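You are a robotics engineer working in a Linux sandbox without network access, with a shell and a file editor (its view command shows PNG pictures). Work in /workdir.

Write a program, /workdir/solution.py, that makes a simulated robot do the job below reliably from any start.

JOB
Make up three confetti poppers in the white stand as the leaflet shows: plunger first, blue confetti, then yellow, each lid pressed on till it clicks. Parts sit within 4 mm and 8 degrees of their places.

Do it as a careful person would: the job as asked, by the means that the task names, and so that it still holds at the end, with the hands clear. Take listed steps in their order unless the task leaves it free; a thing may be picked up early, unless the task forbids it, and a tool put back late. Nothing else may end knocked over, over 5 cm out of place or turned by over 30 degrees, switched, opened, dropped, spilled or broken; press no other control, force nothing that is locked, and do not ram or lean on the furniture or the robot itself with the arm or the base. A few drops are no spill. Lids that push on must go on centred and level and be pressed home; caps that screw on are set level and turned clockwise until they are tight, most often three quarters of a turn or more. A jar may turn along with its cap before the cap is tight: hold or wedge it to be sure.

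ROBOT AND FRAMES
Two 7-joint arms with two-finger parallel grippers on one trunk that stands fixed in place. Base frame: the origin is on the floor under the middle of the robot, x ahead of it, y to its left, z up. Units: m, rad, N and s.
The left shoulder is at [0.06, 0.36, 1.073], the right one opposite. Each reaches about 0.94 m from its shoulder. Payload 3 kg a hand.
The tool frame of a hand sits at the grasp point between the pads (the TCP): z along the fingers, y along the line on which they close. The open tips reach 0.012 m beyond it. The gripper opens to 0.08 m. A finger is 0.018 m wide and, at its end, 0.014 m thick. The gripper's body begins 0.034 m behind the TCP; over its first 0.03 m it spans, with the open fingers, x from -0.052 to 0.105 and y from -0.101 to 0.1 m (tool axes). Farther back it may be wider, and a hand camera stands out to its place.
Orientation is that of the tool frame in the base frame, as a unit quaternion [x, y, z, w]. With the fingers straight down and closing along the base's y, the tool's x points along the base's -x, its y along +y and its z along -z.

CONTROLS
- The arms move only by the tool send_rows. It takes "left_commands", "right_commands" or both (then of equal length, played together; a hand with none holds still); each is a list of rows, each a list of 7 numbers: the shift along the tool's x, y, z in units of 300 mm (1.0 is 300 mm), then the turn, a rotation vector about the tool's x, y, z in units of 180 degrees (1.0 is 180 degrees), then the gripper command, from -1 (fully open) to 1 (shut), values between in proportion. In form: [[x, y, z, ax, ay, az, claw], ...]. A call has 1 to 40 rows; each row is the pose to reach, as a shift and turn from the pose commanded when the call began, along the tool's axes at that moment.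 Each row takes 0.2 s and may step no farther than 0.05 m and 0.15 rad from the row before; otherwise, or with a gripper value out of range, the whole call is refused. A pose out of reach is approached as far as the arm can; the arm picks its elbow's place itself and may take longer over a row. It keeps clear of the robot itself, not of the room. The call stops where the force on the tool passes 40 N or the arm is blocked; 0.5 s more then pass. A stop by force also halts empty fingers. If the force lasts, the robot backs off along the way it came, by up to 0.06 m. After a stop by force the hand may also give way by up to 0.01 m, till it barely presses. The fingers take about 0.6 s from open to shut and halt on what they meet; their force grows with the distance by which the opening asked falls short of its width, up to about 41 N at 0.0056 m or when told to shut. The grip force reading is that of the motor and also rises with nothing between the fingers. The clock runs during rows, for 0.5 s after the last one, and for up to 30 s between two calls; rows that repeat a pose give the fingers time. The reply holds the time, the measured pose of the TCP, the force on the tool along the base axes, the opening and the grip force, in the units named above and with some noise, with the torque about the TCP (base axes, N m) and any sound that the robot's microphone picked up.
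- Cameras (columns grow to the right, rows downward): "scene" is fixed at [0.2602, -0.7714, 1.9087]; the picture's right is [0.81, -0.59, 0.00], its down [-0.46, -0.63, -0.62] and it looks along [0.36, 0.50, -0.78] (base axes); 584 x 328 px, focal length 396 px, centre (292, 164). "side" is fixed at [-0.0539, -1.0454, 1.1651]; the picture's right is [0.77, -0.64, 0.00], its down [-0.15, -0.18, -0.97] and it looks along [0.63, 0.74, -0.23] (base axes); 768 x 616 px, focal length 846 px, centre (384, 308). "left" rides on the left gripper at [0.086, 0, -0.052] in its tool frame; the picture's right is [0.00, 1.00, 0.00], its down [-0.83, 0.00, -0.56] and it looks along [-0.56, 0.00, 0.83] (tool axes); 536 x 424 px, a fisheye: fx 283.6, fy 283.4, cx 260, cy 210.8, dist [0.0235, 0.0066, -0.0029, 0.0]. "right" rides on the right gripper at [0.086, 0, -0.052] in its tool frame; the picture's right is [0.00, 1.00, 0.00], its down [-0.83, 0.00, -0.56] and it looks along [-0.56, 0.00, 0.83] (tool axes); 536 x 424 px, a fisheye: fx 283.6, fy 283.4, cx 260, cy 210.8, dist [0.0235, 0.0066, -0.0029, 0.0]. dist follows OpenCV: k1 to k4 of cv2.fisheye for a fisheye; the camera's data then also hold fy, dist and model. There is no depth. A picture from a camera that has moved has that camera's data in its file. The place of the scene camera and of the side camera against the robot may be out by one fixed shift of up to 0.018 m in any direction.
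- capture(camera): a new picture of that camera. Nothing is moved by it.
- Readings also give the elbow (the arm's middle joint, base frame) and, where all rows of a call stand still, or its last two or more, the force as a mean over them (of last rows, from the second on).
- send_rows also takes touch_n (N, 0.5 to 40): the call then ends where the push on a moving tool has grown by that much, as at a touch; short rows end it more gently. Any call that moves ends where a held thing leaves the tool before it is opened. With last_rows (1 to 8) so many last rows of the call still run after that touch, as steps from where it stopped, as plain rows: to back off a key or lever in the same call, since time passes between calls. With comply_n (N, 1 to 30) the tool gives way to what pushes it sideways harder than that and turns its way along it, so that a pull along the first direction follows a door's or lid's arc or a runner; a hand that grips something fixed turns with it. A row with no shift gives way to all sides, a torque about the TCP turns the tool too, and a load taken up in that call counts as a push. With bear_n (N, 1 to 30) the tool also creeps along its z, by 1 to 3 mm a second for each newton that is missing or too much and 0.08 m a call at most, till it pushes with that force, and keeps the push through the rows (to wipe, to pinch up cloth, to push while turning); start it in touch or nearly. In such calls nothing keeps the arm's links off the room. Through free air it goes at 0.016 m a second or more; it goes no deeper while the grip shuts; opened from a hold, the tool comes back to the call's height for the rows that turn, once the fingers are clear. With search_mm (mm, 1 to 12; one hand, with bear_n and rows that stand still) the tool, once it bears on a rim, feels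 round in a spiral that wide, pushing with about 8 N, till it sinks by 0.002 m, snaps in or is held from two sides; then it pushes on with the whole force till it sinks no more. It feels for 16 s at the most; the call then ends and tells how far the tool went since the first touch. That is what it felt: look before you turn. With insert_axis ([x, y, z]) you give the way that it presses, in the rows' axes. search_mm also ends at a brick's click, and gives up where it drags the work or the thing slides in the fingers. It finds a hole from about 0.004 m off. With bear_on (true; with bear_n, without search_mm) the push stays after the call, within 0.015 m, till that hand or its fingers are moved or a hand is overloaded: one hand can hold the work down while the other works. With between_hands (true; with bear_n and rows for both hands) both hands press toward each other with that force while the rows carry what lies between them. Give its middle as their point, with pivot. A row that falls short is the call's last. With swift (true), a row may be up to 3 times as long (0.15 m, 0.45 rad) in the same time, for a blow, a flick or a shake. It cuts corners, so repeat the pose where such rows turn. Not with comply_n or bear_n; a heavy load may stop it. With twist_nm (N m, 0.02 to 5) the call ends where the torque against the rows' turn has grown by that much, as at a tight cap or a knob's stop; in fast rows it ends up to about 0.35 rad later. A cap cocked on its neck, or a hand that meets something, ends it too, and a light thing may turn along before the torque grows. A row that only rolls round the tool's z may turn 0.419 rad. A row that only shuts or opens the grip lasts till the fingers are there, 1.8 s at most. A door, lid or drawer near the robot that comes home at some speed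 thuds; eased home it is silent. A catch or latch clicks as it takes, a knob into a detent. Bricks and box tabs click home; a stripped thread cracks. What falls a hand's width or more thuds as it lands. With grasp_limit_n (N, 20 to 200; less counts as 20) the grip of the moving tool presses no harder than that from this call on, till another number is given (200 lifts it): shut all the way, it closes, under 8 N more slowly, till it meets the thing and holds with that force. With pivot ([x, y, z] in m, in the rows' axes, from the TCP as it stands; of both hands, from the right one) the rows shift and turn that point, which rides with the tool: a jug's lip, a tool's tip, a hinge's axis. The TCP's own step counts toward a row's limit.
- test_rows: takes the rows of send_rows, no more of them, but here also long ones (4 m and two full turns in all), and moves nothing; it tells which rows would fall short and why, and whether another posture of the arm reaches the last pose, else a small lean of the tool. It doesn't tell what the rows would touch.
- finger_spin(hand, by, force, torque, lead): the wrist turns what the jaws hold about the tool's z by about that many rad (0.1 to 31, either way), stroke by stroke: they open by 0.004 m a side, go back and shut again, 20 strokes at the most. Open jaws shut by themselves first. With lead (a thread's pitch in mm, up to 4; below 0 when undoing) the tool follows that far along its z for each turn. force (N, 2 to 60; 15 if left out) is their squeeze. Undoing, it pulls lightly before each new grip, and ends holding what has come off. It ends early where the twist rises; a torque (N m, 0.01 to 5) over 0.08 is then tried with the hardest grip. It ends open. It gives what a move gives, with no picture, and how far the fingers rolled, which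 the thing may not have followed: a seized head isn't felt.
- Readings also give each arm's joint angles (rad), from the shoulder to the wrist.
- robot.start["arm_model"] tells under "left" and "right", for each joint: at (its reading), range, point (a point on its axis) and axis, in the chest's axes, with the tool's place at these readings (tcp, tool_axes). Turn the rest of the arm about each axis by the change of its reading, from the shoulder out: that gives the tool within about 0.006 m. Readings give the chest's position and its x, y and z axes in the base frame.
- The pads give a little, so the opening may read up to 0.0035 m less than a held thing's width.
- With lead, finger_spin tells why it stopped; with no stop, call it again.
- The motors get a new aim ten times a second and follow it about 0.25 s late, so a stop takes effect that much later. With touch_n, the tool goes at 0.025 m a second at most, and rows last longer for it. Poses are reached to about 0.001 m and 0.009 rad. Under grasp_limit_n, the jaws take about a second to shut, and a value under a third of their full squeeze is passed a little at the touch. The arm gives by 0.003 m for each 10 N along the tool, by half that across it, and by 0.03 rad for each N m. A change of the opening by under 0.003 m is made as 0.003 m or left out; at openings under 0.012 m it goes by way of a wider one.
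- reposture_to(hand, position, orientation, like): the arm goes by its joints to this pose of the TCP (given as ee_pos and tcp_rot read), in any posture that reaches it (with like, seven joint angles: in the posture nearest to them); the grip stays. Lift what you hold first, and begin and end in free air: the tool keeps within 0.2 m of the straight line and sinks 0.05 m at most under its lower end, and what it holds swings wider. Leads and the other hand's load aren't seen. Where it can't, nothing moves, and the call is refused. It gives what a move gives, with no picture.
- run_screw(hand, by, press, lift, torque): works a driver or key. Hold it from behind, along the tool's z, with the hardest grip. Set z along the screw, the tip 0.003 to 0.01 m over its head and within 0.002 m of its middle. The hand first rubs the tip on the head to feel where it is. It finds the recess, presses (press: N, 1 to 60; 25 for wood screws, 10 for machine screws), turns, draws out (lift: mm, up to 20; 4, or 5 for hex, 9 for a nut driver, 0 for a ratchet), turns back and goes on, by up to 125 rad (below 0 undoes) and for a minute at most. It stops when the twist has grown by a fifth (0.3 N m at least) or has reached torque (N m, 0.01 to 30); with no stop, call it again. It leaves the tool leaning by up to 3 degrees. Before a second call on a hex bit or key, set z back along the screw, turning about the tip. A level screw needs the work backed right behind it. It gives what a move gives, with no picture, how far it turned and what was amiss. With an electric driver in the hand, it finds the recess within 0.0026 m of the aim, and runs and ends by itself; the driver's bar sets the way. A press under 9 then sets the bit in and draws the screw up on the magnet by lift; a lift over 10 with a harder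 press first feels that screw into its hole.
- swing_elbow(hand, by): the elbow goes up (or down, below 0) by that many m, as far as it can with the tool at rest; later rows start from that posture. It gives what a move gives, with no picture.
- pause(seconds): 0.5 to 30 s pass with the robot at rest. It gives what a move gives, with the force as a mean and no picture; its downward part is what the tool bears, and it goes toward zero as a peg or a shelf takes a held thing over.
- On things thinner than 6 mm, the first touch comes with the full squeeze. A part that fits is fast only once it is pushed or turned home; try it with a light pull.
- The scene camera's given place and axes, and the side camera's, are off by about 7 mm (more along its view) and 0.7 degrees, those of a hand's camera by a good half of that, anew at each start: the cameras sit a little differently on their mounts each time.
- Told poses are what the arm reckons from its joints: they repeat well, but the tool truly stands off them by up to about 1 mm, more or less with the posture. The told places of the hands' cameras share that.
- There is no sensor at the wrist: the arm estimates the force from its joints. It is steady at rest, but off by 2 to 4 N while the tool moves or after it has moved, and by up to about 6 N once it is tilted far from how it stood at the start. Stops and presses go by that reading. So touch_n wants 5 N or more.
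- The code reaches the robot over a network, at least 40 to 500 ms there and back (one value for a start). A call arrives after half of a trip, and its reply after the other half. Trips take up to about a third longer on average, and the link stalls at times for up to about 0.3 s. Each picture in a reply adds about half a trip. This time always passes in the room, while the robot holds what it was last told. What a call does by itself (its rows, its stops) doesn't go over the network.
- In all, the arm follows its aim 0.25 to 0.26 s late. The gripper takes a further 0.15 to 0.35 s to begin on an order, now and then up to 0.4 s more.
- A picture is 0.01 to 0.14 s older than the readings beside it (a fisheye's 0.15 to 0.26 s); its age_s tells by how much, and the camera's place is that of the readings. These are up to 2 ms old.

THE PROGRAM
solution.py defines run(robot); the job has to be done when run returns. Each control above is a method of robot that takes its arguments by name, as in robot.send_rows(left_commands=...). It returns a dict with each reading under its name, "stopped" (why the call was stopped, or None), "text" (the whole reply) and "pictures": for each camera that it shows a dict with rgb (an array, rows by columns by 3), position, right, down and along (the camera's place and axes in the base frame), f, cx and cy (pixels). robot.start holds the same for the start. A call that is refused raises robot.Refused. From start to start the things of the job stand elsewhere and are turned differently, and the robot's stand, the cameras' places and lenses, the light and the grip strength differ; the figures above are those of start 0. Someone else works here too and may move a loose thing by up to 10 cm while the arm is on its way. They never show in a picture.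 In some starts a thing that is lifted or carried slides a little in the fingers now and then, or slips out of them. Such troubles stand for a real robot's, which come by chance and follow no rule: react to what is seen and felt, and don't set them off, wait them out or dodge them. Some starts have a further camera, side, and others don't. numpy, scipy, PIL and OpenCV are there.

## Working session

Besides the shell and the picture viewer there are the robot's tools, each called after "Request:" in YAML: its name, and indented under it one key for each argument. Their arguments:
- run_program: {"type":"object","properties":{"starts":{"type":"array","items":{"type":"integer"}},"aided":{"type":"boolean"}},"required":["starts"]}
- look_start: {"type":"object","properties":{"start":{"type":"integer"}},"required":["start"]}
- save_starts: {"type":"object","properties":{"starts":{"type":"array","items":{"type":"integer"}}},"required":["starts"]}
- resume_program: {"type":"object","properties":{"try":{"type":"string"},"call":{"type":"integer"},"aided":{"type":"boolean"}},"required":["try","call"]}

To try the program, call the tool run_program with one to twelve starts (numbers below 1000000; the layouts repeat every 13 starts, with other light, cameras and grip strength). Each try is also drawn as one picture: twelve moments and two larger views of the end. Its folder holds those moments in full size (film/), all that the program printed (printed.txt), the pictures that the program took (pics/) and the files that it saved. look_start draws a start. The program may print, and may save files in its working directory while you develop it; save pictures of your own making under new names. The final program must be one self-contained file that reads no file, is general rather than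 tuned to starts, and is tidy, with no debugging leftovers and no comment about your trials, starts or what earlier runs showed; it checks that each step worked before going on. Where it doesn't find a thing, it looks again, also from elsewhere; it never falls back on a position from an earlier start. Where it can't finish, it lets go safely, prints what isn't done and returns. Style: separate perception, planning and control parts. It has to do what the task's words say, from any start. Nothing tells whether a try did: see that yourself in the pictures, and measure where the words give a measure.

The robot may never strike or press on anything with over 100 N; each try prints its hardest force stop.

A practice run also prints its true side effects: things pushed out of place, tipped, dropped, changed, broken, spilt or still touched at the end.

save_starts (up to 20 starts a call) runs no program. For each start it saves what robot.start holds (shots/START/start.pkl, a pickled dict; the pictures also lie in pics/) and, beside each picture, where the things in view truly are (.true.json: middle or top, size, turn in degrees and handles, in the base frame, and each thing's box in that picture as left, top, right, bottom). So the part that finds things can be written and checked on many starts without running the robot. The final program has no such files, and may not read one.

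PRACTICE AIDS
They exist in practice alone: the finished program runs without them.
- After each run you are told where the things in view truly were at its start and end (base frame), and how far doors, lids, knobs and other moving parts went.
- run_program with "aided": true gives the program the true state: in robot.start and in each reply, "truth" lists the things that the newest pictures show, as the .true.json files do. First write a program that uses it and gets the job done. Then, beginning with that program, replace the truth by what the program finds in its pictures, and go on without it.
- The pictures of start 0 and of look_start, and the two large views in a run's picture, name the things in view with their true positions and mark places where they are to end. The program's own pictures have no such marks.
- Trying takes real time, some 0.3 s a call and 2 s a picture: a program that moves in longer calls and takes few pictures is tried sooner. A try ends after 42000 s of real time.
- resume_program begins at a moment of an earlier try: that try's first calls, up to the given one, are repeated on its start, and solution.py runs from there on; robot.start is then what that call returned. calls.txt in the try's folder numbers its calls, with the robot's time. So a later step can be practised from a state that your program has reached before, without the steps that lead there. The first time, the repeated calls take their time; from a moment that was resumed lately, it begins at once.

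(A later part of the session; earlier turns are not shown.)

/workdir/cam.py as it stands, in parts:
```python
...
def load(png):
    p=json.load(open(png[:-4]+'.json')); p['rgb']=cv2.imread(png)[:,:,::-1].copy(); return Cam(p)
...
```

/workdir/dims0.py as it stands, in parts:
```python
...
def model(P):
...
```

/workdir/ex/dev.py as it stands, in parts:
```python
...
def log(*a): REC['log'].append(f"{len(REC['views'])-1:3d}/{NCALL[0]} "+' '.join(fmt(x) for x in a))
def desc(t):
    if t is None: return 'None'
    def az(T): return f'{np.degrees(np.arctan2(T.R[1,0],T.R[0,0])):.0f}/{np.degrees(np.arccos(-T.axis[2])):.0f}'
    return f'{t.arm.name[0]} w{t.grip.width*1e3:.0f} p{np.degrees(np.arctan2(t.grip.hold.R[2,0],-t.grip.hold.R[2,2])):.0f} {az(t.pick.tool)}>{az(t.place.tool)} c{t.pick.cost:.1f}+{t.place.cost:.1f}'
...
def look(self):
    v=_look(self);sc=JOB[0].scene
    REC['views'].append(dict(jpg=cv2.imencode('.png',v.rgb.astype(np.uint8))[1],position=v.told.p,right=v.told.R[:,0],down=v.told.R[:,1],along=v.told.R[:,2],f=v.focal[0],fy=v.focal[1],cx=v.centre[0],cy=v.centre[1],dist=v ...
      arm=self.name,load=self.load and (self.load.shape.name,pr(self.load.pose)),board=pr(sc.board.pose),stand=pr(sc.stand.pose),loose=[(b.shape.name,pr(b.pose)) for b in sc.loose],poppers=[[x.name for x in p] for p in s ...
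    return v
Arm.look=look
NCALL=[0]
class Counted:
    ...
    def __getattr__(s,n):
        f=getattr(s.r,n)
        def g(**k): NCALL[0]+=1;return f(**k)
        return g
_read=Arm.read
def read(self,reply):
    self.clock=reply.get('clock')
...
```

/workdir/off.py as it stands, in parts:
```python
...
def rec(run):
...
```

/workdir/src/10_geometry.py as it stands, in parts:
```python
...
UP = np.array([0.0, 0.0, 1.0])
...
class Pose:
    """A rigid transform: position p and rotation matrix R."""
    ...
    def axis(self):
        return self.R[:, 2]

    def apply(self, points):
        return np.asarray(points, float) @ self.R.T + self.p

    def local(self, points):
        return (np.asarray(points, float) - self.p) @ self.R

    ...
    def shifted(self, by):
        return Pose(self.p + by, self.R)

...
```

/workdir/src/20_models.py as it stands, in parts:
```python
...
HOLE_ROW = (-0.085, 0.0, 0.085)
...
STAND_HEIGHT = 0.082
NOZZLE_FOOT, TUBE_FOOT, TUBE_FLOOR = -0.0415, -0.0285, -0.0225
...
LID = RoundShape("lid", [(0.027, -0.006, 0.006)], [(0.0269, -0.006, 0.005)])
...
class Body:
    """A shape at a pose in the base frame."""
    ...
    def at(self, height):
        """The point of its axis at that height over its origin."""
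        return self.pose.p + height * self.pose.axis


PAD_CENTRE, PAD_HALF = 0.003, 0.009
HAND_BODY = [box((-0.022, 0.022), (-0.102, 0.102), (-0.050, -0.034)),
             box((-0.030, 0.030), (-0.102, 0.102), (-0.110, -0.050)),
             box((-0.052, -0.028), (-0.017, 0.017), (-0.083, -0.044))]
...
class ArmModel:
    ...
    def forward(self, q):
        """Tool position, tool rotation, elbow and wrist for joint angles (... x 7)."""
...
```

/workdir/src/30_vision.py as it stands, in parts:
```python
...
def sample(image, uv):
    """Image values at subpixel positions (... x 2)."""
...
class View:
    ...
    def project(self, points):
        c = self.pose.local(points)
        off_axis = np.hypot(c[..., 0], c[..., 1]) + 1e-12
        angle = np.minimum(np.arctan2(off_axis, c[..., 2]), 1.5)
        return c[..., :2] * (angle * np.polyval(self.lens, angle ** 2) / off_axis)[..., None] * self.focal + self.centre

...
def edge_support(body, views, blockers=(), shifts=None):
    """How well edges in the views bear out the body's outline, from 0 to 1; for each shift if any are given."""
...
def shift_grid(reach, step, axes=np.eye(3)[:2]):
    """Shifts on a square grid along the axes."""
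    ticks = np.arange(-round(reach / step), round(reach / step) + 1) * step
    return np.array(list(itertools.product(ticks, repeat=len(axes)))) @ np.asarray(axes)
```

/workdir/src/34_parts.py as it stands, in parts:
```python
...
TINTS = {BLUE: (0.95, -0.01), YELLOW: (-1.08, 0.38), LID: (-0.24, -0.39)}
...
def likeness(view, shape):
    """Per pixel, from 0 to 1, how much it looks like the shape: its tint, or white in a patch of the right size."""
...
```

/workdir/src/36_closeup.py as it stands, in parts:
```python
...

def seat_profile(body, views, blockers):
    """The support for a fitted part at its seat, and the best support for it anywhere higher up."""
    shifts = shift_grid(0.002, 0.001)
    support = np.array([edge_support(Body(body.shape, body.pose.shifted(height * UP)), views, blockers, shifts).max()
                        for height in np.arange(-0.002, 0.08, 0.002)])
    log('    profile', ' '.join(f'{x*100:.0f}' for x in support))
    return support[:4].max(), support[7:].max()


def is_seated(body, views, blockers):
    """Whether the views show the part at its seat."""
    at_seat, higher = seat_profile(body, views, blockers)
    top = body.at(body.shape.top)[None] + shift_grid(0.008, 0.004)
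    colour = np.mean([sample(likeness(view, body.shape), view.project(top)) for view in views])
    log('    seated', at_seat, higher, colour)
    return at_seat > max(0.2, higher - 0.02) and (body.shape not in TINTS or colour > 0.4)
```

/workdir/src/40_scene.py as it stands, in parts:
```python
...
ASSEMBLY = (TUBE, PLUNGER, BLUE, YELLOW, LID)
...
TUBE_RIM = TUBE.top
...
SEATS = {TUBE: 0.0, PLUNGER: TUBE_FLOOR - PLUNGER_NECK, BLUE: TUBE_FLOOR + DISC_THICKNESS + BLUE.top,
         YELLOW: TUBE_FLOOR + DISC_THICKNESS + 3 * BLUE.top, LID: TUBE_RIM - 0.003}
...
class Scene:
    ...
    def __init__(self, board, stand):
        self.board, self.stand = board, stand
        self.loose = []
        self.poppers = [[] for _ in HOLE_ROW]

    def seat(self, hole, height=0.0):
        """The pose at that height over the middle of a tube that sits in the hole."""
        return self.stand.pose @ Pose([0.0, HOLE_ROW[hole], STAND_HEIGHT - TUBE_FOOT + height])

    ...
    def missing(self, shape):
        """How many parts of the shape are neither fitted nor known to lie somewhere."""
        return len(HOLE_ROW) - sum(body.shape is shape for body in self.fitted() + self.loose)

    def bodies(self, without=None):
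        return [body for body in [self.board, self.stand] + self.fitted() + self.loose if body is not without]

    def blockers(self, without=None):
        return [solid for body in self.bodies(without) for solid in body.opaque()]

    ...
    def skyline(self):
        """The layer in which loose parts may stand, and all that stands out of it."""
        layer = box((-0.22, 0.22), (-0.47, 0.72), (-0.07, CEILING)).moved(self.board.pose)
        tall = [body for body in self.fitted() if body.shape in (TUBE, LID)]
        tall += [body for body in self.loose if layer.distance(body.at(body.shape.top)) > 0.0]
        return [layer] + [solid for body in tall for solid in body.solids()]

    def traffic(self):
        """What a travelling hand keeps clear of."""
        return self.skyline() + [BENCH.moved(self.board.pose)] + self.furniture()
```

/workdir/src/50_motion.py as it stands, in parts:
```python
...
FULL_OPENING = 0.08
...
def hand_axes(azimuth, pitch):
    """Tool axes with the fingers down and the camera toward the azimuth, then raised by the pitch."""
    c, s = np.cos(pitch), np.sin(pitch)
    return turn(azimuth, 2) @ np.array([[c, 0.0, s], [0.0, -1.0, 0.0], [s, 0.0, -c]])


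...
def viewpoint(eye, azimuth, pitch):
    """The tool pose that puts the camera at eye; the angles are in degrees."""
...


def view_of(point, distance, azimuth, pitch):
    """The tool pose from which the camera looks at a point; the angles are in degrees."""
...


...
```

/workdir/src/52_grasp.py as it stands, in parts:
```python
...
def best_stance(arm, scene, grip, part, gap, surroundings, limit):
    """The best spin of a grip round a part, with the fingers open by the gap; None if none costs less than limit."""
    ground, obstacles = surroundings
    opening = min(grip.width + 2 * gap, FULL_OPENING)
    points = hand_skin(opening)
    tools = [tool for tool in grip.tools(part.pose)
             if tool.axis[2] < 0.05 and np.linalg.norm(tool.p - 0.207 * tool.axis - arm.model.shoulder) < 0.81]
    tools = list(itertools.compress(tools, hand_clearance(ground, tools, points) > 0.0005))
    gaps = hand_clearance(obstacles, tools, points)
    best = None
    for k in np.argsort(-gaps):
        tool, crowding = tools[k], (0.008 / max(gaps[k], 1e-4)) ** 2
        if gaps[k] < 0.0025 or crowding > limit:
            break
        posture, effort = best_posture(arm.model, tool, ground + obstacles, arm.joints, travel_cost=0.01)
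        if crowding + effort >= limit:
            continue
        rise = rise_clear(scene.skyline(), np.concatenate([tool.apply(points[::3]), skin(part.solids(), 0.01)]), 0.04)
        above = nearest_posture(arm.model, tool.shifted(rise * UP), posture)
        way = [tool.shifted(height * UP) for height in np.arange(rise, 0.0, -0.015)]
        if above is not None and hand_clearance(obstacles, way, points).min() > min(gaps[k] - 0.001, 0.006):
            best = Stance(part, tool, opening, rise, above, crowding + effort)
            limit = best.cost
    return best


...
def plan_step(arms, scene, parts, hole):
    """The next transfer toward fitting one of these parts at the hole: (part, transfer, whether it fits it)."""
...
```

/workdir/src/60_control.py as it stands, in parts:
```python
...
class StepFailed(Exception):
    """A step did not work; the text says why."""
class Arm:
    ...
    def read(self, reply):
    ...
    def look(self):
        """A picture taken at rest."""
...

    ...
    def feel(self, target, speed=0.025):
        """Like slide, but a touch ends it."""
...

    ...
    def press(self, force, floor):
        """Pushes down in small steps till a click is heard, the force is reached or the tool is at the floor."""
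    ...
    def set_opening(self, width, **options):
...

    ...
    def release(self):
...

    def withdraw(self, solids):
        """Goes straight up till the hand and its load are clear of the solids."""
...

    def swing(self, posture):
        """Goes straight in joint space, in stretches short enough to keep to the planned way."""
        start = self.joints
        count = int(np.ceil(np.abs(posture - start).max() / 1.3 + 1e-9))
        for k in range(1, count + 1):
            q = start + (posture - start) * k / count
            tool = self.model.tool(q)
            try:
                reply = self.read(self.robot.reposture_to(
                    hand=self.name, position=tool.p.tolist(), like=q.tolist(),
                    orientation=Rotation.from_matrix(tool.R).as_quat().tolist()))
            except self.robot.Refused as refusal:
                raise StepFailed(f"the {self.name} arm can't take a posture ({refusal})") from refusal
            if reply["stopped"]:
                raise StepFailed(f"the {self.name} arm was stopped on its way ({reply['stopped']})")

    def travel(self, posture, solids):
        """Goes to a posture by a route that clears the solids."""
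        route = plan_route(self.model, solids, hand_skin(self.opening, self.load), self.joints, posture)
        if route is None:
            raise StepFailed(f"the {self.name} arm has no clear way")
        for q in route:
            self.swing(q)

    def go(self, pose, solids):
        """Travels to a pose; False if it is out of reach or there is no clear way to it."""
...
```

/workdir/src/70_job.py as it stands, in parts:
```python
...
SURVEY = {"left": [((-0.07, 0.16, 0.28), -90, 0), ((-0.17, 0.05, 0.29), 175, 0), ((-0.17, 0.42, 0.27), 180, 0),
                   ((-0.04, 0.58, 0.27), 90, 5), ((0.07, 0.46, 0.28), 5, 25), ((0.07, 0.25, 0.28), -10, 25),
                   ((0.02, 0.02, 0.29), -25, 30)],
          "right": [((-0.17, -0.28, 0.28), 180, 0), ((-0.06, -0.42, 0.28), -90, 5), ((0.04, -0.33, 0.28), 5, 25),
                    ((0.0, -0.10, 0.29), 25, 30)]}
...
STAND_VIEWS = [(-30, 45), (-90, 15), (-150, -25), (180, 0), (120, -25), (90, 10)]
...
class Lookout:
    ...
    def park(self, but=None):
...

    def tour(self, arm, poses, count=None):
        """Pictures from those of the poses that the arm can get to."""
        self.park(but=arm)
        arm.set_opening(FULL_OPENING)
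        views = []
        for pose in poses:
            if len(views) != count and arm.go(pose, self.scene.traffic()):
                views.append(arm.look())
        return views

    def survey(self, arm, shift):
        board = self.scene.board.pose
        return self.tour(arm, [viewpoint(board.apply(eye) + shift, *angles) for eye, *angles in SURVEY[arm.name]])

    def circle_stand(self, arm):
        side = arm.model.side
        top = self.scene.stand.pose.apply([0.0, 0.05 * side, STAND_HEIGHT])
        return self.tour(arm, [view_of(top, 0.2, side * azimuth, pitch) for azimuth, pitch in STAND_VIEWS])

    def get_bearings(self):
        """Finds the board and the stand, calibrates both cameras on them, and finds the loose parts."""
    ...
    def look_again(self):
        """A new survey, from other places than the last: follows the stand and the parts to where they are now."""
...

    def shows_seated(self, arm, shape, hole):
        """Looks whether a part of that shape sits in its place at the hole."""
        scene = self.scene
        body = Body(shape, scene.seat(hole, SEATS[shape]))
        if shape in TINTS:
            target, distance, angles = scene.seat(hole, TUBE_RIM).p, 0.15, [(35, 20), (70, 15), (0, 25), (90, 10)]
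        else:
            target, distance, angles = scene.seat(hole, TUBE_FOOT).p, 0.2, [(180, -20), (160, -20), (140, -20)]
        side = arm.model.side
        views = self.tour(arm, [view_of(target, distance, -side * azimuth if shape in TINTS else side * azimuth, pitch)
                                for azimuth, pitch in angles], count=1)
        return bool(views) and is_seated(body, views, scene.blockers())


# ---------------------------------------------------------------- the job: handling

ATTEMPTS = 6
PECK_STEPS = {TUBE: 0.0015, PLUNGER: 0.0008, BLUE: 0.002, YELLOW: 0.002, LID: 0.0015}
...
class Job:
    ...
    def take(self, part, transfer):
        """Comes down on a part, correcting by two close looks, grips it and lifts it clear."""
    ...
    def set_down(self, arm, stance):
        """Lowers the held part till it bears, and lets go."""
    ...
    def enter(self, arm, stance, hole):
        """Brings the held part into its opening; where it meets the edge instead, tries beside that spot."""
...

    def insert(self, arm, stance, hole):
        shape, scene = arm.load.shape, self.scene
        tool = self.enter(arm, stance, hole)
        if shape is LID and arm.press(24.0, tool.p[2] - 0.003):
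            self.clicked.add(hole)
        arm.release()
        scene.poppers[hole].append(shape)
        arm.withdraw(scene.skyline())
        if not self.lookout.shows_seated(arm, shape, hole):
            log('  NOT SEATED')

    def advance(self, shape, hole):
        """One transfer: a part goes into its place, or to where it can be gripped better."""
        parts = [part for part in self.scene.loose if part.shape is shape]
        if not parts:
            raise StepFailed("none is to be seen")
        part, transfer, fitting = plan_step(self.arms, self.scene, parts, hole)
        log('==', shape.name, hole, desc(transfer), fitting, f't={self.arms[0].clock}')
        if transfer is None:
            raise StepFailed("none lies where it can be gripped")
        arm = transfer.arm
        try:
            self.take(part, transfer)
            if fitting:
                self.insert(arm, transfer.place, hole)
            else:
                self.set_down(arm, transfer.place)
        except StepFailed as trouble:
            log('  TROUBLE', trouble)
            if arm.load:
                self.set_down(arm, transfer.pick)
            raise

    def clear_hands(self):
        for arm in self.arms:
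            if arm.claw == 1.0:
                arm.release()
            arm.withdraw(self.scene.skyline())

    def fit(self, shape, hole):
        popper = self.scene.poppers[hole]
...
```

```bash
cd /workdir
python3 - <<'P'
def sub(f,a,b,n=1):
    s=open(f).read();assert a in s,(f,a);open(f,'w').write(s.replace(a,b,n))
def between(f,a,b,new):
    s=open(f).read();i=s.index(a);j=s.index(b,i) if b else len(s);open(f,'w').write(s[:i]+new+s[j:])
between('src/60_control.py','    def swing(self','    def travel(self','''    def reposture(self, posture):
        """One move straight in joint space; False if the robot refuses it."""
        tool = self.model.tool(posture)
        try:
            reply = self.read(self.robot.reposture_to(hand=self.name, position=tool.p.tolist(), like=posture.tolist(),
                                                      orientation=Rotation.from_matrix(tool.R).as_quat().tolist()))
        except self.robot.Refused:
            log('   REFUSED')
            return False
        if reply["stopped"]:
            raise StepFailed(f"the {self.name} arm was stopped on its way ({reply['stopped']})")
        return True

    def swing(self, posture):
        """Goes straight in joint space, in stretches that keep to the planned way; a load is carried in short ones."""
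        start = self.joints
        way = self.model.forward(np.linspace(start, posture, 12))[0]
        length, angle = np.linalg.norm(np.diff(way, axis=0), axis=1).sum(), np.abs(posture - start).max()
        count = int(max(angle / 0.7, length / 0.07) if self.load else angle / 1.3) + 1
        done, stops = 0.0, [k / count for k in range(count, 0, -1)]
        while stops:
            if self.reposture(start + stops[-1] * (posture - start)):
                done = stops.pop()
            elif (stops[-1] - done) * angle > 0.1:
                stops.append((done + stops[-1]) / 2)
            else:
                raise StepFailed(f"the {self.name} arm can't take a posture")

''')
between('src/36_closeup.py','def seat_profile',None,'''def is_seated(body, views, blockers):
    """Whether the views show the part at its seat, rather than higher up or not at all."""
    heights, shifts = np.arange(-0.002, 0.08, 0.002), shift_grid(0.002, 0.001)
    support = [edge_support(Body(body.shape, body.pose.shifted(height * UP)), views, blockers, shifts).max()
               for height in heights]
    top = body.at(body.shape.top) + shift_grid(0.008, 0.004)
    colour = np.mean([sample(likeness(view, body.shape), view.project(top)) for view in views])
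    log('    seated', max(support), heights[np.argmax(support)], colour)
    return heights[np.argmax(support)] < 0.007 and max(support) > 0.22 and (body.shape not in TINTS or colour > 0.5)
''')
sub('src/40_scene.py','''        self.poppers = [[] for _ in HOLE_ROW]
''','''        self.poppers = [[] for _ in HOLE_ROW]
        self.setbacks = []  # tool poses at which a step has failed
''')
sub('src/52_grasp.py','''        if crowding + effort >= limit:
''','''        effort += 1.5 * sum(np.linalg.norm(tool.p - other.p) < 0.02 and np.linalg.norm(tool.R - other.R) < 0.45
                            for other in scene.setbacks)
        if crowding + effort >= limit:
''')
between('src/70_job.py','    def shows_seated','# ---------------------------------------------------------------- the job: handling','''    def shows_seated(self, arm, shape, hole):
        """Looks whether a part of that shape sits in its place at the hole; if it doesn't seem to, looks once more."""
        scene = self.scene
        if shape in TINTS:
            height, distance, angles = TUBE_RIM, 0.15, [(-35, 20), (-70, 15), (0, 25), (-90, 10)]
        else:
            height, distance, angles = TUBE_FOOT, 0.2, [(180, -20), (150, -20), (165, -15), (135, -20)]
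        poses = (view_of(scene.seat(hole, height).p, distance, arm.model.side * azimuth, pitch) for azimuth, pitch in angles)
        views = []
        for view in itertools.islice(self.tour(arm, poses), 2):
            views.append(view)
            if is_seated(Body(shape, scene.seat(hole, SEATS[shape])), views, scene.blockers()):
                return True
        return False


''')
between('src/70_job.py','    def tour(self','    def survey','''    def tour(self, arm, poses):
        """Yields a picture from each of the poses that the arm can get to."""
        self.park(but=arm)
        arm.set_opening(FULL_OPENING)
        for pose in poses:
            if arm.go(pose, self.scene.traffic()):
                yield arm.look()

''')
sub('src/70_job.py','return self.tour(arm, [viewpoint(board.apply(eye) + shift, *angles) for eye, *angles in SURVEY[arm.name]])','return list(self.tour(arm, [viewpoint(board.apply(eye) + shift, *angles) for eye, *angles in SURVEY[arm.name]]))')
sub('src/70_job.py','return self.tour(arm, [view_of(top, 0.2, side * azimuth, pitch) for azimuth, pitch in STAND_VIEWS])','return list(self.tour(arm, [view_of(top, 0.2, side * azimuth, pitch) for azimuth, pitch in STAND_VIEWS]))')
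between('src/70_job.py','    def insert(self',None,'''    def insert(self, arm, stance, hole):
        shape, scene = arm.load.shape, self.scene
        tool = self.enter(arm, stance, hole)
        if shape is LID and arm.press(9.0, tool.p[2] - 0.003):
            self.clicked.add(hole)
        arm.release()
        popper = scene.poppers[hole]
        popper.append(shape)
        arm.withdraw(scene.skyline())
        if not self.lookout.shows_seated(arm, shape, hole):
            popper.pop()
            raise StepFailed("it doesn't sit in its place")

    def press_lid(self, hole):
        """Presses a lid home at its middle with the closed fingertips."""
        scene = self.scene
        top = scene.seat(hole, SEATS[LID] + LID.top).p
        for arm, (azimuth, pitch) in itertools.product(self.arms[::-1], ((35, 20), (70, 20), (20, 30), (50, 35))):
            axes = hand_axes(np.radians(-arm.model.side * azimuth), np.radians(pitch))
            tool = Pose(top - axes @ FINGERTIP_EDGE, axes)
            self.lookout.park(but=arm)
            if arm.go(tool.shifted(0.03 * UP), scene.traffic()):
                arm.set_opening(0.0)
                arm.feel(tool.shifted(0.003 * UP))
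                clicked = arm.press(32.0, tool.p[2] - 0.008)
                arm.withdraw(scene.skyline())
                if not clicked:
                    raise StepFailed("it didn't click")
                return self.clicked.add(hole)
        raise StepFailed("it is out of reach")

    def transfer(self, shape, hole):
        """One transfer: a part goes into its place, or to where it can be gripped better."""
        scene = self.scene
        parts = [part for part in scene.loose if part.shape is shape]
        parts = [part for part in parts if scene.is_on_stand(part)] or parts
        if not parts:
            raise StepFailed("none is to be seen")
        part, transfer, fitting = plan_step(self.arms, scene, parts, hole)
        log('==', shape.name, hole, desc(transfer), fitting)
        if transfer is None:
            raise StepFailed("none lies where it can be gripped")
        arm, stance = transfer.arm, transfer.pick
        try:
            self.take(part, transfer)
            stance = transfer.place
            if fitting:
                self.insert(arm, stance, hole)
            else:
                self.set_down(arm, stance)
        except StepFailed as trouble:
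            log('  TROUBLE', trouble)
            scene.setbacks.append(stance.tool)
            if arm.load:
                self.set_down(arm, transfer.pick)
            raise

    def recover(self, shape):
        """Gets the hands clear and finds out where everything is now; a lost part may have fallen into place."""
        scene = self.scene
        for arm in self.arms:
            if arm.claw == 1.0:
                arm.release()
            arm.withdraw(scene.skyline())
        self.lookout.look_again()
        for hole, popper in enumerate(scene.poppers):
            if scene.missing(shape) and self.is_due(shape, hole):
                if self.lookout.shows_seated(self.arms[shape in TINTS], shape, hole):
                    popper.append(shape)

    def is_due(self, shape, hole):
        return len(self.scene.poppers[hole]) == ASSEMBLY.index(shape)

    def fit(self, shape, hole):
        """Gets a part of that shape into its place at the hole, with a few attempts."""
        for _ in range(ATTEMPTS):
            try:
                if self.is_due(shape, hole):
                    self.transfer(shape, hole)
                if LID in self.scene.poppers[hole] and hole not in self.clicked:
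                    self.press_lid(hole)
            except StepFailed as trouble:
                print(f"{shape.name} for popper {hole + 1}: {trouble}; looking again")
                log('  FAILED', trouble)
                self.recover(shape)

    def work(self):
        self.lookout.get_bearings()
        for shape in ASSEMBLY:
            for hole in 2 * ((2, 1, 0) if shape in TINTS else (0, 1, 2)):
                self.fit(shape, hole)
        self.lookout.park()
        log('END', [len(p) for p in self.scene.poppers], self.clicked)
''')
sub('src/70_job.py','ATTEMPTS = 6','ATTEMPTS = 5')
sub('src/20_models.py','PAD_CENTRE, PAD_HALF = 0.003, 0.009\n','PAD_CENTRE, PAD_HALF = 0.003, 0.009\nFINGERTIP_EDGE = np.array([-0.008, 0.0, 0.012])\n')
sub('src/40_scene.py','''    def bodies(self''','''    def is_on_stand(self, part):
        return self.stand.pose.local(part.pose.p)[2] > STAND_HEIGHT

    def bodies(self''')
# recorder: truth
s=open('ex/dev.py').read()
s=s.replace("def g(**k): NCALL[0]+=1;return f(**k)","""def g(**k):
            NCALL[0]+=1;r=f(**k)
            if n=='capture': TRUTH[0]=r.get('truth')
            return r""").replace("NCALL=[0]","NCALL=[0];TRUTH=[None]").replace("clock=self.clock))","clock=self.clock,truth=TRUTH[0]))")
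open('ex/dev.py','w').write(s)
P
cat > brief.sh <<'E'
#!/bin/bash
# ./brief.sh RUNPREFIX : unusual events of each try
for d in /workdir/runs/$1*/; do echo "## $(basename $d): $(grep -c '==' $d/log.txt) transfers, $(grep -c 'peck' $d/log.txt) pecks, $(grep -c REFUSED $d/log.txt) refused, $(grep -c 'HEARD snap' $d/log.txt) snaps"; grep -E "==|TROUBLE|FAILED|HEARD [^s]|SLID|END|Error|Traceback| found|peck \([^0]|peck \(0, [^0]" $d/log.txt | grep -v "^ 2[01]/.* found" | sed 's/ confetti//; s/ True$//; s/load SLID/SLID/' | awk '{$1=$1};1' | awk '/==/{h=$1" "$3" "$4" "$5" "$7;next} /peck/{n++;next} /TROUBLE/{next} {if(h!=""){printf "%s:\n",h;h=""}; if(n){printf "   (%d more pecks)\n",n;n=0}; print "   "substr($0,1,110)}'; done
E
chmod +x brief.sh; ./build.sh ex/dev.py ex/x1.py; python3 -c "
import json,glob
print(json.load(open(glob.glob('shots/0/pics/*left*.true.json')[0]))['things'][:1])"
```

```text
[{'name': 'popper tube', 'centre': [0.832, 0.462, 0.763], 'size': [0.047, 0.047, 0.083], 'yaw': -180.0, 'tilt': 90, 'foot_top_z': [0.734, 0.791], 'box': [381, 239, 436, 271]}]
```

Request:
run_program:
  starts: [17,18,19,20,21,22]
  aided: true

```text
start 17: the program ran to its end; ended at 1173 s after 809 calls; force stops 0; side effects: none; picture: runs/011_start17/film.png
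truly, at the start (base frame, m): popper tube middle [0.756, 0.287, 0.772], turned -82.0 degrees; popper plunger middle [0.698, 0.422, 0.761], turned -101.0 degrees; blue confetti stack middle [0.85, -0.18, 0.762], turned -90.0 degrees; yellow confetti stack middle [0.85, -0.265, 0.762], turned -90.0 degrees; popper tube middle [0.77, 0.419, 0.79], turned 97.0 degrees; popper plunger middle [0.622, 0.366, 0.761], turned 130.0 degrees; blue confetti stack middle [0.74, -0.376, 0.762], turned -7.0 degrees; yellow confetti stack middle [0.765, -0.18, 0.762], turned -90.0 degrees; popper tube middle [0.619, 0.076, 0.79], turned 34.0 degrees; popper plunger middle [0.606, 0.281, 0.756], turned -100.0 degrees; blue confetti stack middle [0.765, -0.265, 0.762], turned -90.0 degrees; yellow confetti stack middle [0.877, -0.385, 0.762], turned 9.0 degrees; popper lid middle [0.675, -0.18, 0.755], turned -90.0 degrees; popper lid middle [0.811, -0.377, 0.755], turned 5.0 degrees; popper lid middle [0.675, -0.35, 0.755], turned -90.0 degrees; popper kit board middle [0.75, 0.02, 0.764], turned -90.0 degrees
truly, at the end (base frame, m): popper tube middle [0.801, 0.106, 0.859], turned 106.0 degrees; popper plunger middle [0.802, 0.106, 0.805], turned 56.0 degrees; blue confetti stack middle [0.799, -0.064, 0.858], turned -127.0 degrees; yellow confetti stack middle [0.801, 0.022, 0.884], turned -52.0 degrees; popper tube middle [0.8, 0.021, 0.859], turned 75.0 degrees; popper plunger middle [0.8, 0.02, 0.805], turned 73.0 degrees; blue confetti stack middle [0.799, 0.02, 0.858], turned 42.0 degrees; yellow confetti stack middle [0.801, 0.108, 0.884], turned -69.0 degrees; popper tube middle [0.801, -0.064, 0.859], turned -7.0 degrees; popper plunger middle [0.801, -0.063, 0.805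], turned 76.0 degrees; blue confetti stack middle [0.801, 0.108, 0.858], turned -102.0 degrees; yellow confetti stack middle [0.799, -0.065, 0.884], turned 52.0 degrees; popper lid middle [0.8, 0.021, 0.897], turned -45.0 degrees; popper lid middle [0.801, -0.064, 0.897], turned 36.0 degrees; popper lid middle [0.801, 0.106, 0.897], turned -14.0 degrees

start 18: the program ran to its end; ended at 1488 s after 896 calls; force stops 0; side effects: none; picture: runs/011_start18/film.png
truly, at the start (base frame, m): popper tube middle [0.765, 0.546, 0.763], turned 172.0 degrees; popper plunger middle [0.627, 0.405, 0.761], turned 111.0 degrees; blue confetti stack middle [0.85, -0.18, 0.762], turned -90.0 degrees; yellow confetti stack middle [0.85, -0.265, 0.762], turned -90.0 degrees; popper tube middle [0.845, 0.305, 0.793], turned -90.0 degrees; popper plunger middle [0.72, 0.371, 0.761], turned 169.0 degrees; blue confetti stack middle [0.785, -0.4, 0.762], turned 106.0 degrees; yellow confetti stack middle [0.765, -0.18, 0.762], turned -90.0 degrees; popper tube middle [0.641, 0.147, 0.79], turned 160.0 degrees; popper plunger middle [0.767, 0.265, 0.761], turned -37.0 degrees; blue confetti stack middle [0.765, -0.265, 0.762], turned -90.0 degrees; yellow confetti stack middle [0.606, -0.382, 0.762], turned -91.0 degrees; popper lid middle [0.675, -0.18, 0.755], turned -90.0 degrees; popper lid middle [0.675, -0.265, 0.755], turned -90.0 degrees; popper lid middle [0.675, -0.35, 0.755], turned -90.0 degrees; popper kit board middle [0.75, 0.02, 0.764], turned -90.0 degrees
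truly, at the end (base frame, m): popper tube middle [0.801, 0.106, 0.859], turned 97.0 degrees; popper plunger middle [0.799, 0.019, 0.805], turned 52.0 degrees; blue confetti stack middle [0.799, -0.066, 0.858], turned -130.0 degrees; yellow confetti stack middle [0.8, -0.066, 0.884], turned -69.0 degrees; popper tube middle [0.801, -0.065, 0.859], turned -90.0 degrees; popper plunger middle [0.801, 0.105, 0.805], turned 33.0 degrees; blue confetti stack middle [0.8, 0.107, 0.858], turned 125.0 degrees; yellow confetti stack middle [0.8, 0.018, 0.884], turned -69.0 degrees; popper tube middle [0.8, 0.02, 0.859], turned 45.0 degrees; popper plunger middle [0.801, -0.065, 0.804], turned 101.0 degrees; blue confetti stack middle [0.799, 0.019, 0.858], turned -69.0 degrees; yellow confetti stack middle [0.802, 0.107, 0.884], turned -85.0 degrees; popper lid middle [0.801, -0.065, 0.897], turned -50.0 degrees; popper lid middle [0.8, 0.02, 0.897], turned -138.0 degrees; popper lid middle [0.801, 0.106, 0.897], turned -131.0 degrees
tube for popper 1: it is no longer where it was seen; looking again

start 19: the program ran to its end; ended at 2810 s after 2082 calls; force stops 0; side effects: none; picture: runs/011_start19/film.png
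truly, at the start (base frame, m): popper tube middle [0.794, 0.46, 0.79], turned 46.0 degrees; popper plunger middle [0.673, 0.552, 0.752], turned 59.0 degrees; blue confetti stack middle [0.605, -0.335, 0.762], turned 134.0 degrees; yellow confetti stack middle [0.908, -0.359, 0.762], turned 135.0 degrees; popper tube middle [0.626, 0.435, 0.79], turned 128.0 degrees; popper plunger middle [0.72, 0.335, 0.761], turned 16.0 degrees; blue confetti stack middle [0.737, -0.357, 0.762], turned -167.0 degrees; yellow confetti stack middle [0.765, -0.13, 0.762], turned -90.0 degrees; popper tube middle [0.702, 0.188, 0.79], turned 144.0 degrees; popper plunger middle [0.602, 0.277, 0.757], turned 127.0 degrees; blue confetti stack middle [0.765, -0.215, 0.762], turned -90.0 degrees; yellow confetti stack middle [0.821, -0.32, 0.762], turned 6.0 degrees; popper lid middle [0.675, -0.13, 0.755], turned -90.0 degrees; popper lid middle [0.675, -0.215, 0.755], turned -90.0 degrees; popper lid middle [0.675, -0.3, 0.755], turned -90.0 degrees; popper kit board middle [0.75, 0.07, 0.764], turned -90.0 degrees
truly, at the end (base frame, m): popper tube middle [0.8, 0.071, 0.859], turned -43.0 degrees; popper plunger middle [0.801, -0.016, 0.804], turned 44.0 degrees; blue confetti stack middle [0.799, 0.155, 0.858], turned 138.0 degrees; yellow confetti stack middle [0.908, -0.359, 0.762], turned 135.0 degrees; popper tube middle [0.801, 0.154, 0.859], turned -12.0 degrees; popper plunger middle [0.8, 0.154, 0.805], turned 67.0 degrees; blue confetti stack middle [0.799, 0.072, 0.858], turned 1.0 degrees; yellow confetti stack middle [0.765, -0.13, 0.762], turned -90.0 degrees; popper tube middle [0.801, -0.016, 0.859], turned 145.0 degrees; popper plunger middle [0.8, 0.07, 0.805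], turned 135.0 degrees; blue confetti stack middle [0.8, 0.153, 0.884], turned -164.0 degrees; yellow confetti stack middle [0.8, 0.071, 0.884], turned 8.0 degrees; popper lid middle [0.675, -0.13, 0.755], turned -90.0 degrees; popper lid middle [0.675, -0.215, 0.755], turned -90.0 degrees; popper lid middle [0.8, 0.071, 0.897], turned -135.0 degrees
tube for popper 1: it is no longer where it was seen; looking again
blue confetti for popper 3: it doesn't sit in its place; looking again
blue confetti for popper 3: it doesn't sit in its place; looking again
blue confetti for popper 3: it doesn't go in; looking again
blue confetti for popper 3: it doesn't go in; looking again
blue confetti for popper 1: it is no longer where it was seen; looking again
blue confetti for popper 1: it is no longer where it was seen; looking again
blue confetti for popper 1: none is to be seen; looking again
blue confetti for popper 1: none is to be seen; looking again
blue confetti for popper 1: none is to be seen; looking again
blue confetti for popper 3: none is to be seen; looking again
blue confetti for popper 3: none is to be seen; looking again
blue confetti for popper 3: none is to be seen; looking again
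blue confetti for popper 3: none is to be seen; looking again
blue confetti for popper 3: none is to be seen; looking again
blue confetti for popper 1: none is to be seen; looking again
blue confetti for popper 1: none is to be seen; looking again
blue confetti for popper 1: none is to be seen; looking again
blue confetti for popper 1: none is to be seen; looking again
blue confetti for popper 1: none is to be seen; looking again

start 20: the program ran to its end; ended at 1780 s after 1180 calls; force stops 0; side effects: none; picture: runs/011_start20/film.png
truly, at the start (base frame, m): popper tube middle [0.849, 0.508, 0.781], turned -77.0 degrees; popper plunger middle [0.809, 0.393, 0.768], turned -23.0 degrees; blue confetti stack middle [0.85, -0.13, 0.762], turned -90.0 degrees; yellow confetti stack middle [0.908, -0.357, 0.762], turned -171.0 degrees; popper tube middle [0.783, 0.469, 0.79], turned -2.0 degrees; popper plunger middle [0.663, 0.345, 0.779], turned 66.0 degrees; blue confetti stack middle [0.765, -0.3, 0.762], turned -90.0 degrees; yellow confetti stack middle [0.798, -0.357, 0.762], turned -27.0 degrees; popper tube middle [0.764, 0.254, 0.79], turned -175.0 degrees; popper plunger middle [0.663, 0.283, 0.779], turned 84.0 degrees; blue confetti stack middle [0.765, -0.215, 0.762], turned -90.0 degrees; yellow confetti stack middle [0.85, -0.3, 0.762], turned -90.0 degrees; popper lid middle [0.675, -0.13, 0.755], turned -90.0 degrees; popper lid middle [0.675, -0.215, 0.755], turned -90.0 degrees; popper lid middle [0.662, -0.332, 0.755], turned -26.0 degrees; popper kit board middle [0.75, 0.07, 0.764], turned -90.0 degrees
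truly, at the end (base frame, m): popper tube middle [0.801, 0.155, 0.859], turned -177.0 degrees; popper plunger middle [0.802, 0.152, 0.87], turned 45.0 degrees; blue confetti stack middle [0.85, -0.13, 0.762], turned -90.0 degrees; yellow confetti stack middle [0.908, -0.357, 0.762], turned -171.0 degrees; popper tube middle [0.801, -0.014, 0.859], turned -53.0 degrees; popper plunger middle [0.8, 0.072, 0.805], turned 77.0 degrees; blue confetti stack middle [0.801, -0.014, 0.858], turned -72.0 degrees; yellow confetti stack middle [0.8, 0.07, 0.884], turned 2.0 degrees; popper tube middle [0.8, 0.071, 0.859], turned -165.0 degrees; popper plunger middle [0.801, -0.014, 0.805], turned 91.0 degrees; blue confetti stack middle [0.801, 0.07, 0.858], turned -13.0 degrees; yellow confetti stack middle [0.8, -0.014, 0.884], turned -62.0 degrees; popper lid middle [0.675, -0.13, 0.755], turned -90.0 degrees; popper lid middle [0.801, -0.014, 0.897], turned -119.0 degrees; popper lid middle [0.8, 0.071, 0.897], turned -53.0 degrees
plunger for popper 3: it doesn't sit in its place; looking again
plunger for popper 3: none is to be seen; looking again
plunger for popper 3: none is to be seen; looking again
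plunger for popper 3: none is to be seen; looking again
plunger for popper 3: none is to be seen; looking again
plunger for popper 3: none is to be seen; looking again
plunger for popper 3: none is to be seen; looking again
plunger for popper 3: none is to be seen; looking again
plunger for popper 3: none is to be seen; looking again
blue confetti for popper 1: it left the fingers; looking again

start 21: the program ran to its end; ended at 1678 s after 976 calls; force stops 0; side effects: none; picture: runs/011_start21/film.png
truly, at the start (base frame, m): popper tube middle [0.76, 0.489, 0.79], turned -62.0 degrees; popper plunger middle [0.608, 0.602, 0.752], turned 166.0 degrees; blue confetti stack middle [0.85, -0.08, 0.762], turned -90.0 degrees; yellow confetti stack middle [0.85, -0.165, 0.762], turned -90.0 degrees; popper tube middle [0.866, 0.622, 0.763], turned 0.0 degrees; popper plunger middle [0.656, 0.444, 0.761], turned -175.0 degrees; blue confetti stack middle [0.765, -0.25, 0.762], turned -90.0 degrees; yellow confetti stack middle [0.765, -0.08, 0.762], turned -90.0 degrees; popper tube middle [0.625, 0.096, 0.79], turned 66.0 degrees; popper plunger middle [0.802, 0.342, 0.761], turned -16.0 degrees; blue confetti stack middle [0.765, -0.165, 0.762], turned -90.0 degrees; yellow confetti stack middle [0.837, -0.309, 0.762], turned 117.0 degrees; popper lid middle [0.675, -0.08, 0.755], turned -90.0 degrees; popper lid middle [0.675, -0.165, 0.755], turned -90.0 degrees; popper lid middle [0.696, -0.292, 0.755], turned -13.0 degrees
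truly, at the end (base frame, m): popper tube middle [0.801, 0.119, 0.859], turned -133.0 degrees; popper plunger middle [0.801, 0.036, 0.804], turned 122.0 degrees; blue confetti stack middle [0.801, 0.036, 0.858], turned -119.0 degrees; yellow confetti stack middle [0.8, 0.035, 0.884], turned -70.0 degrees; popper tube middle [0.801, 0.205, 0.859], turned -76.0 degrees; popper plunger middle [0.801, 0.119, 0.805], turned 92.0 degrees; blue confetti stack middle [0.801, 0.119, 0.858], turned -37.0 degrees; yellow confetti stack middle [0.802, 0.203, 0.884], turned -173.0 degrees; popper tube middle [0.801, 0.036, 0.859], turned 66.0 degrees; popper plunger middle [0.801, 0.205, 0.805], turned 27.0 degrees; blue confetti stack middle [0.803, 0.204, 0.858], turned -112.0 degrees; yellow confetti stack middle [0.799, 0.119, 0.884], turned 143.0 degrees; popper lid middle [0.801, 0.205, 0.897], turned 8.0 degrees; popper lid middle [0.801, 0.119, 0.897], turned -15.0 degrees; popper lid middle [0.801, 0.036, 0.897], turned 57.0 degrees
tube for popper 3: it is no longer where it was seen; looking again
tube for popper 3: none lies where it can be gripped; looking again

start 22: the program ran to its end; ended at 1197 s after 870 calls; force stops 0; side effects: none; picture: runs/011_start22/film.png
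truly, at the start (base frame, m): popper tube middle [0.756, 0.398, 0.772], turned 92.0 degrees; popper plunger middle [0.768, 0.614, 0.752], turned -33.0 degrees; blue confetti stack middle [0.85, -0.08, 0.762], turned -90.0 degrees; yellow confetti stack middle [0.85, -0.165, 0.762], turned -90.0 degrees; popper tube middle [0.622, 0.548, 0.79], turned 152.0 degrees; popper plunger middle [0.728, 0.491, 0.761], turned 150.0 degrees; blue confetti stack middle [0.765, -0.25, 0.762], turned -90.0 degrees; yellow confetti stack middle [0.765, -0.08, 0.762], turned -90.0 degrees; popper tube middle [0.622, 0.258, 0.79], turned 16.0 degrees; popper plunger middle [0.624, 0.35, 0.761], turned 106.0 degrees; blue confetti stack middle [0.765, -0.165, 0.762], turned -90.0 degrees; yellow confetti stack middle [0.85, -0.25, 0.762], turned -90.0 degrees; popper lid middle [0.675, -0.08, 0.755], turned -90.0 degrees; popper lid middle [0.675, -0.165, 0.755], turned -90.0 degrees; popper lid middle [0.669, -0.293, 0.755], turned -120.0 degrees
truly, at the end (base frame, m): popper tube middle [0.8, 0.206, 0.859], turned -105.0 degrees; popper plunger middle [0.8, 0.121, 0.804], turned -134.0 degrees; blue confetti stack middle [0.799, 0.035, 0.858], turned -109.0 degrees; yellow confetti stack middle [0.799, 0.034, 0.884], turned -70.0 degrees; popper tube middle [0.8, 0.036, 0.859], turned 140.0 degrees; popper plunger middle [0.801, 0.036, 0.805], turned 151.0 degrees; blue confetti stack middle [0.799, 0.12, 0.858], turned -30.0 degrees; yellow confetti stack middle [0.8, 0.204, 0.884], turned -170.0 degrees; popper tube middle [0.8, 0.121, 0.859], turned -55.0 degrees; popper plunger middle [0.801, 0.206, 0.805], turned 65.0 degrees; blue confetti stack middle [0.8, 0.207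, 0.858], turned -111.0 degrees; yellow confetti stack middle [0.801, 0.12, 0.884], turned -69.0 degrees; popper lid middle [0.8, 0.206, 0.897], turned 9.0 degrees; popper lid middle [0.8, 0.121, 0.897], turned -15.0 degrees; popper lid middle [0.8, 0.036, 0.897], turned -89.0 degrees
```

```bash
cd /workdir
grep -h " seated" runs/011_start19/log.txt | sed -n '7,14p' | awk '{$1=$1};1' | tr '\n' ';'; echo; awk '/== plunger 2/{p=1} p{print} /FAILED/{if(p)exit}' runs/011_start20/log.txt | grep -v "stand\|seen" | awk '{$1=$1};1' | cut -c1-90 | tail -22; cat > t_sl.py <<'E'
from off import *
# true in-hand shift (tool frame, mm) against the nominal grip, for every look with a load
for run in sys.argv[1:]:
    R=rec(run);last=-9;o='';big=False
    for k,p in enumerate(R.raw):
        if not p['load'] or not p.get('truth'): continue
        T=Pose(*p['tool']);L=Pose(*p['load'][1])
        if k!=last+1 :
            if big: print(o)
            nom=L;o=f"{run[-2:]} {k} {p['load'][0][:4]}";big=False
        last=k;c=(T@nom).p
        t=min(p['truth'],key=lambda t:np.linalg.norm(t['centre']-c)+(p['load'][0][:3] not in t['name']))
        d=(T.local(t['centre'])-nom.p)*1e3;tl=np.degrees(np.arccos(abs((T@nom).axis[2])));dt=min(t['tilt'],180-t['tilt'])-tl
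        o+=f" [{d[0]:.1f} {d[2]:.1f} {dt:.0f}d]";big|=np.hypot(d[0],d[2])>2.6 or abs(dt)>3.5
    if big: print(o)
E
export OMP_NUM_THREADS=1; python3 t_sl.py 011_start{17,18,19,20,21,22} | cut -c1-170
```

```text
151/856 seated 0.45 0.0400 0.0000;152/863 seated 0.46 0.0420 0.0000;153/871 seated 0.51 0.0420 0.0000;154/874 seated 0.55 0.0460 0.0000;190/1075 seated 0.72 0.0040 1.00;203/1129 seated 0.47 0.0400 0.0000;204/1136 seated 0.48 0.0400 0.0000;217/1195 seated 0.46 0.0400 0.0000;
52/289 == plunger 2 l w8 p180 -22/30>-85/24 c1.0+0.5 False
54/301 gripped 0.0084 0.0080
55/310 fit 0.62 0.63 [-1.6 -0.0 0.9] [0.3 0.0 -0.3]
55/312 STOP touch
55/312 set down [-0.2 0.0 1.7] [-0.9 -0.2 0.3]
55/316 == plunger 2 l w40 p-40 -9/38>120/40 c0.4+0.5 True
57/330 gripped 0.0386 0.0400
58/339 fit 0.58 0.59 [0.3 -0.2 -0.4] [-0.1 -1.6 0.1]
58/339 load 0.58 [-0.4 -0.2 0.2] [-0.1 -0.2 0.1]
58/339 tube 0.39 [0.3 -0.5 0.4]
59/342 fit 0.40 0.52 [-0.6 -0.2 -0.4] [-0.0 -1.7 0.0]
60/345 fit 0.47 0.57 [-0.1 -0.1 -0.8] [-0.0 -1.9 0.0]
60/345 load SLID 0.57 [-0.1 -0.1 -0.8] [-0.0 -1.9 0.0]
60/345 tube 0.45 [0.4 -0.6 0.6]
61/348 fit 0.53 0.54 [-0.1 -0.1 0.5] [0.0 0.8 -0.0]
61/348 load 0.53 [0.3 -0.1 0.1] [0.0 -0.0 -0.0]
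61/348 tube 0.45 [0.6 -0.5 0.0]
61/350 peck (0, 0) [0.2 -0.2 1.0] 7.00
62/359 seated 0.30 0.0680 0.0207
63/362 seated 0.36 0.0680 0.0103
63/362 TROUBLE it doesn't sit in its place
63/362 FAILED it doesn't sit in its place
17 67 blue [2.0 -1.7 2d] [2.0 -0.9 2d] [1.7 -0.9 2d]
17 99 yell [-6.8 8.8 3d] [-7.6 9.0 3d] [-7.0 8.9 -3d] [-7.1 9.1 -3d]
17 106 lid [-0.2 -2.1 -0d] [-0.1 -2.7 1d] [-0.1 -2.1 1d] [-0.5 -2.2 0d]
18 95 blue [-2.4 0.8 3d] [-2.6 1.0 3d] [-1.7 0.7 -3d] [-2.0 0.7 -2d]
18 102 yell [-1.1 1.8 2d] [-1.3 2.4 2d] [-0.8 2.3 2d] [-0.6 2.1 2d] [-0.8 2.5 2d]
18 110 yell [-2.4 1.4 2d] [-1.9 0.9 2d] [-1.5 0.9 2d]
18 116 yell [-2.4 1.1 2d] [-2.0 1.7 2d] [-1.9 1.3 -2d] [-2.5 1.4 -2d]
19 56 plun [-1.4 2.3 2d] [-1.8 2.1 2d] [-2.2 1.8 2d]
19 87 blue [-8.4 10.7 3d] [-8.5 10.4 3d] [-8.8 10.2 -3d] [-8.8 10.4 -3d]
19 120 blue [-1.9 0.0 4d]
19 123 blue [-0.9 0.1 3d] [-1.0 0.6 3d] [-1.3 0.4 3d] [-0.5 -0.3 2d] [-0.6 0.6 3d] [-0.3 0.2 2d] [-0.5 -0.1 2d] [-0.6 0.3 2d] [-1.2 0.2 2d] [-0.8 0.0 2d] [-0.7 -0.0 -4d] 
19 397 lid [3.8 2.3 2d] [4.0 1.6 2d] [4.2 1.6 2d] [3.2 1.5 3d] [3.3 1.9 3d]
20 183 blue [-1.0 2.1 3d] [-1.2 2.1 3d] [-1.0 2.6 3d]
20 221 lid [2.7 0.6 1d] [2.6 -0.5 1d] [2.4 -0.4 -0d]
21 67 plun [0.7 -1.1 5d] [1.0 -0.5 5d] [1.0 -0.5 -5d] [0.3 -0.2 -5d]
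21 100 blue [1.9 0.5 3d] [1.9 0.5 3d] [1.8 0.4 -3d] [2.8 0.4 -3d]
21 113 yell [-1.1 2.6 3d] [-1.5 3.0 3d] [-1.1 2.6 3d]
21 119 yell [0.2 2.9 2d] [0.4 2.8 2d] [0.2 3.1 2d] [0.5 3.0 2d] [0.6 2.9 2d]
22 34 tube [2.7 0.2 1d] [3.0 0.5 1d] [2.4 0.2 -1d]
22 40 plun [0.3 3.4 1d] [0.3 3.1 1d] [0.0 3.2 2d] [-0.2 3.2 2d] [0.9 2.6 -1d]
22 57 plun [0.5 2.6 1d] [1.2 2.3 2d] [1.3 2.7 2d] [1.1 2.7 2d] [1.1 2.4 2d] [0.6 2.1 1d] [1.3 2.4 1d] [1.0 2.2 2d] [1.4 2.3 2d] [1.4 2.2 2d] [0.9 2.0 2d] [1.6 1.5 3d] [2.
22 92 yell [-2.9 2.5 2d] [-3.4 2.5 2d] [-3.3 2.2 2d]
22 98 yell [-0.8 2.4 3d] [-0.8 2.3 3d] [-0.8 2.5 3d]
```

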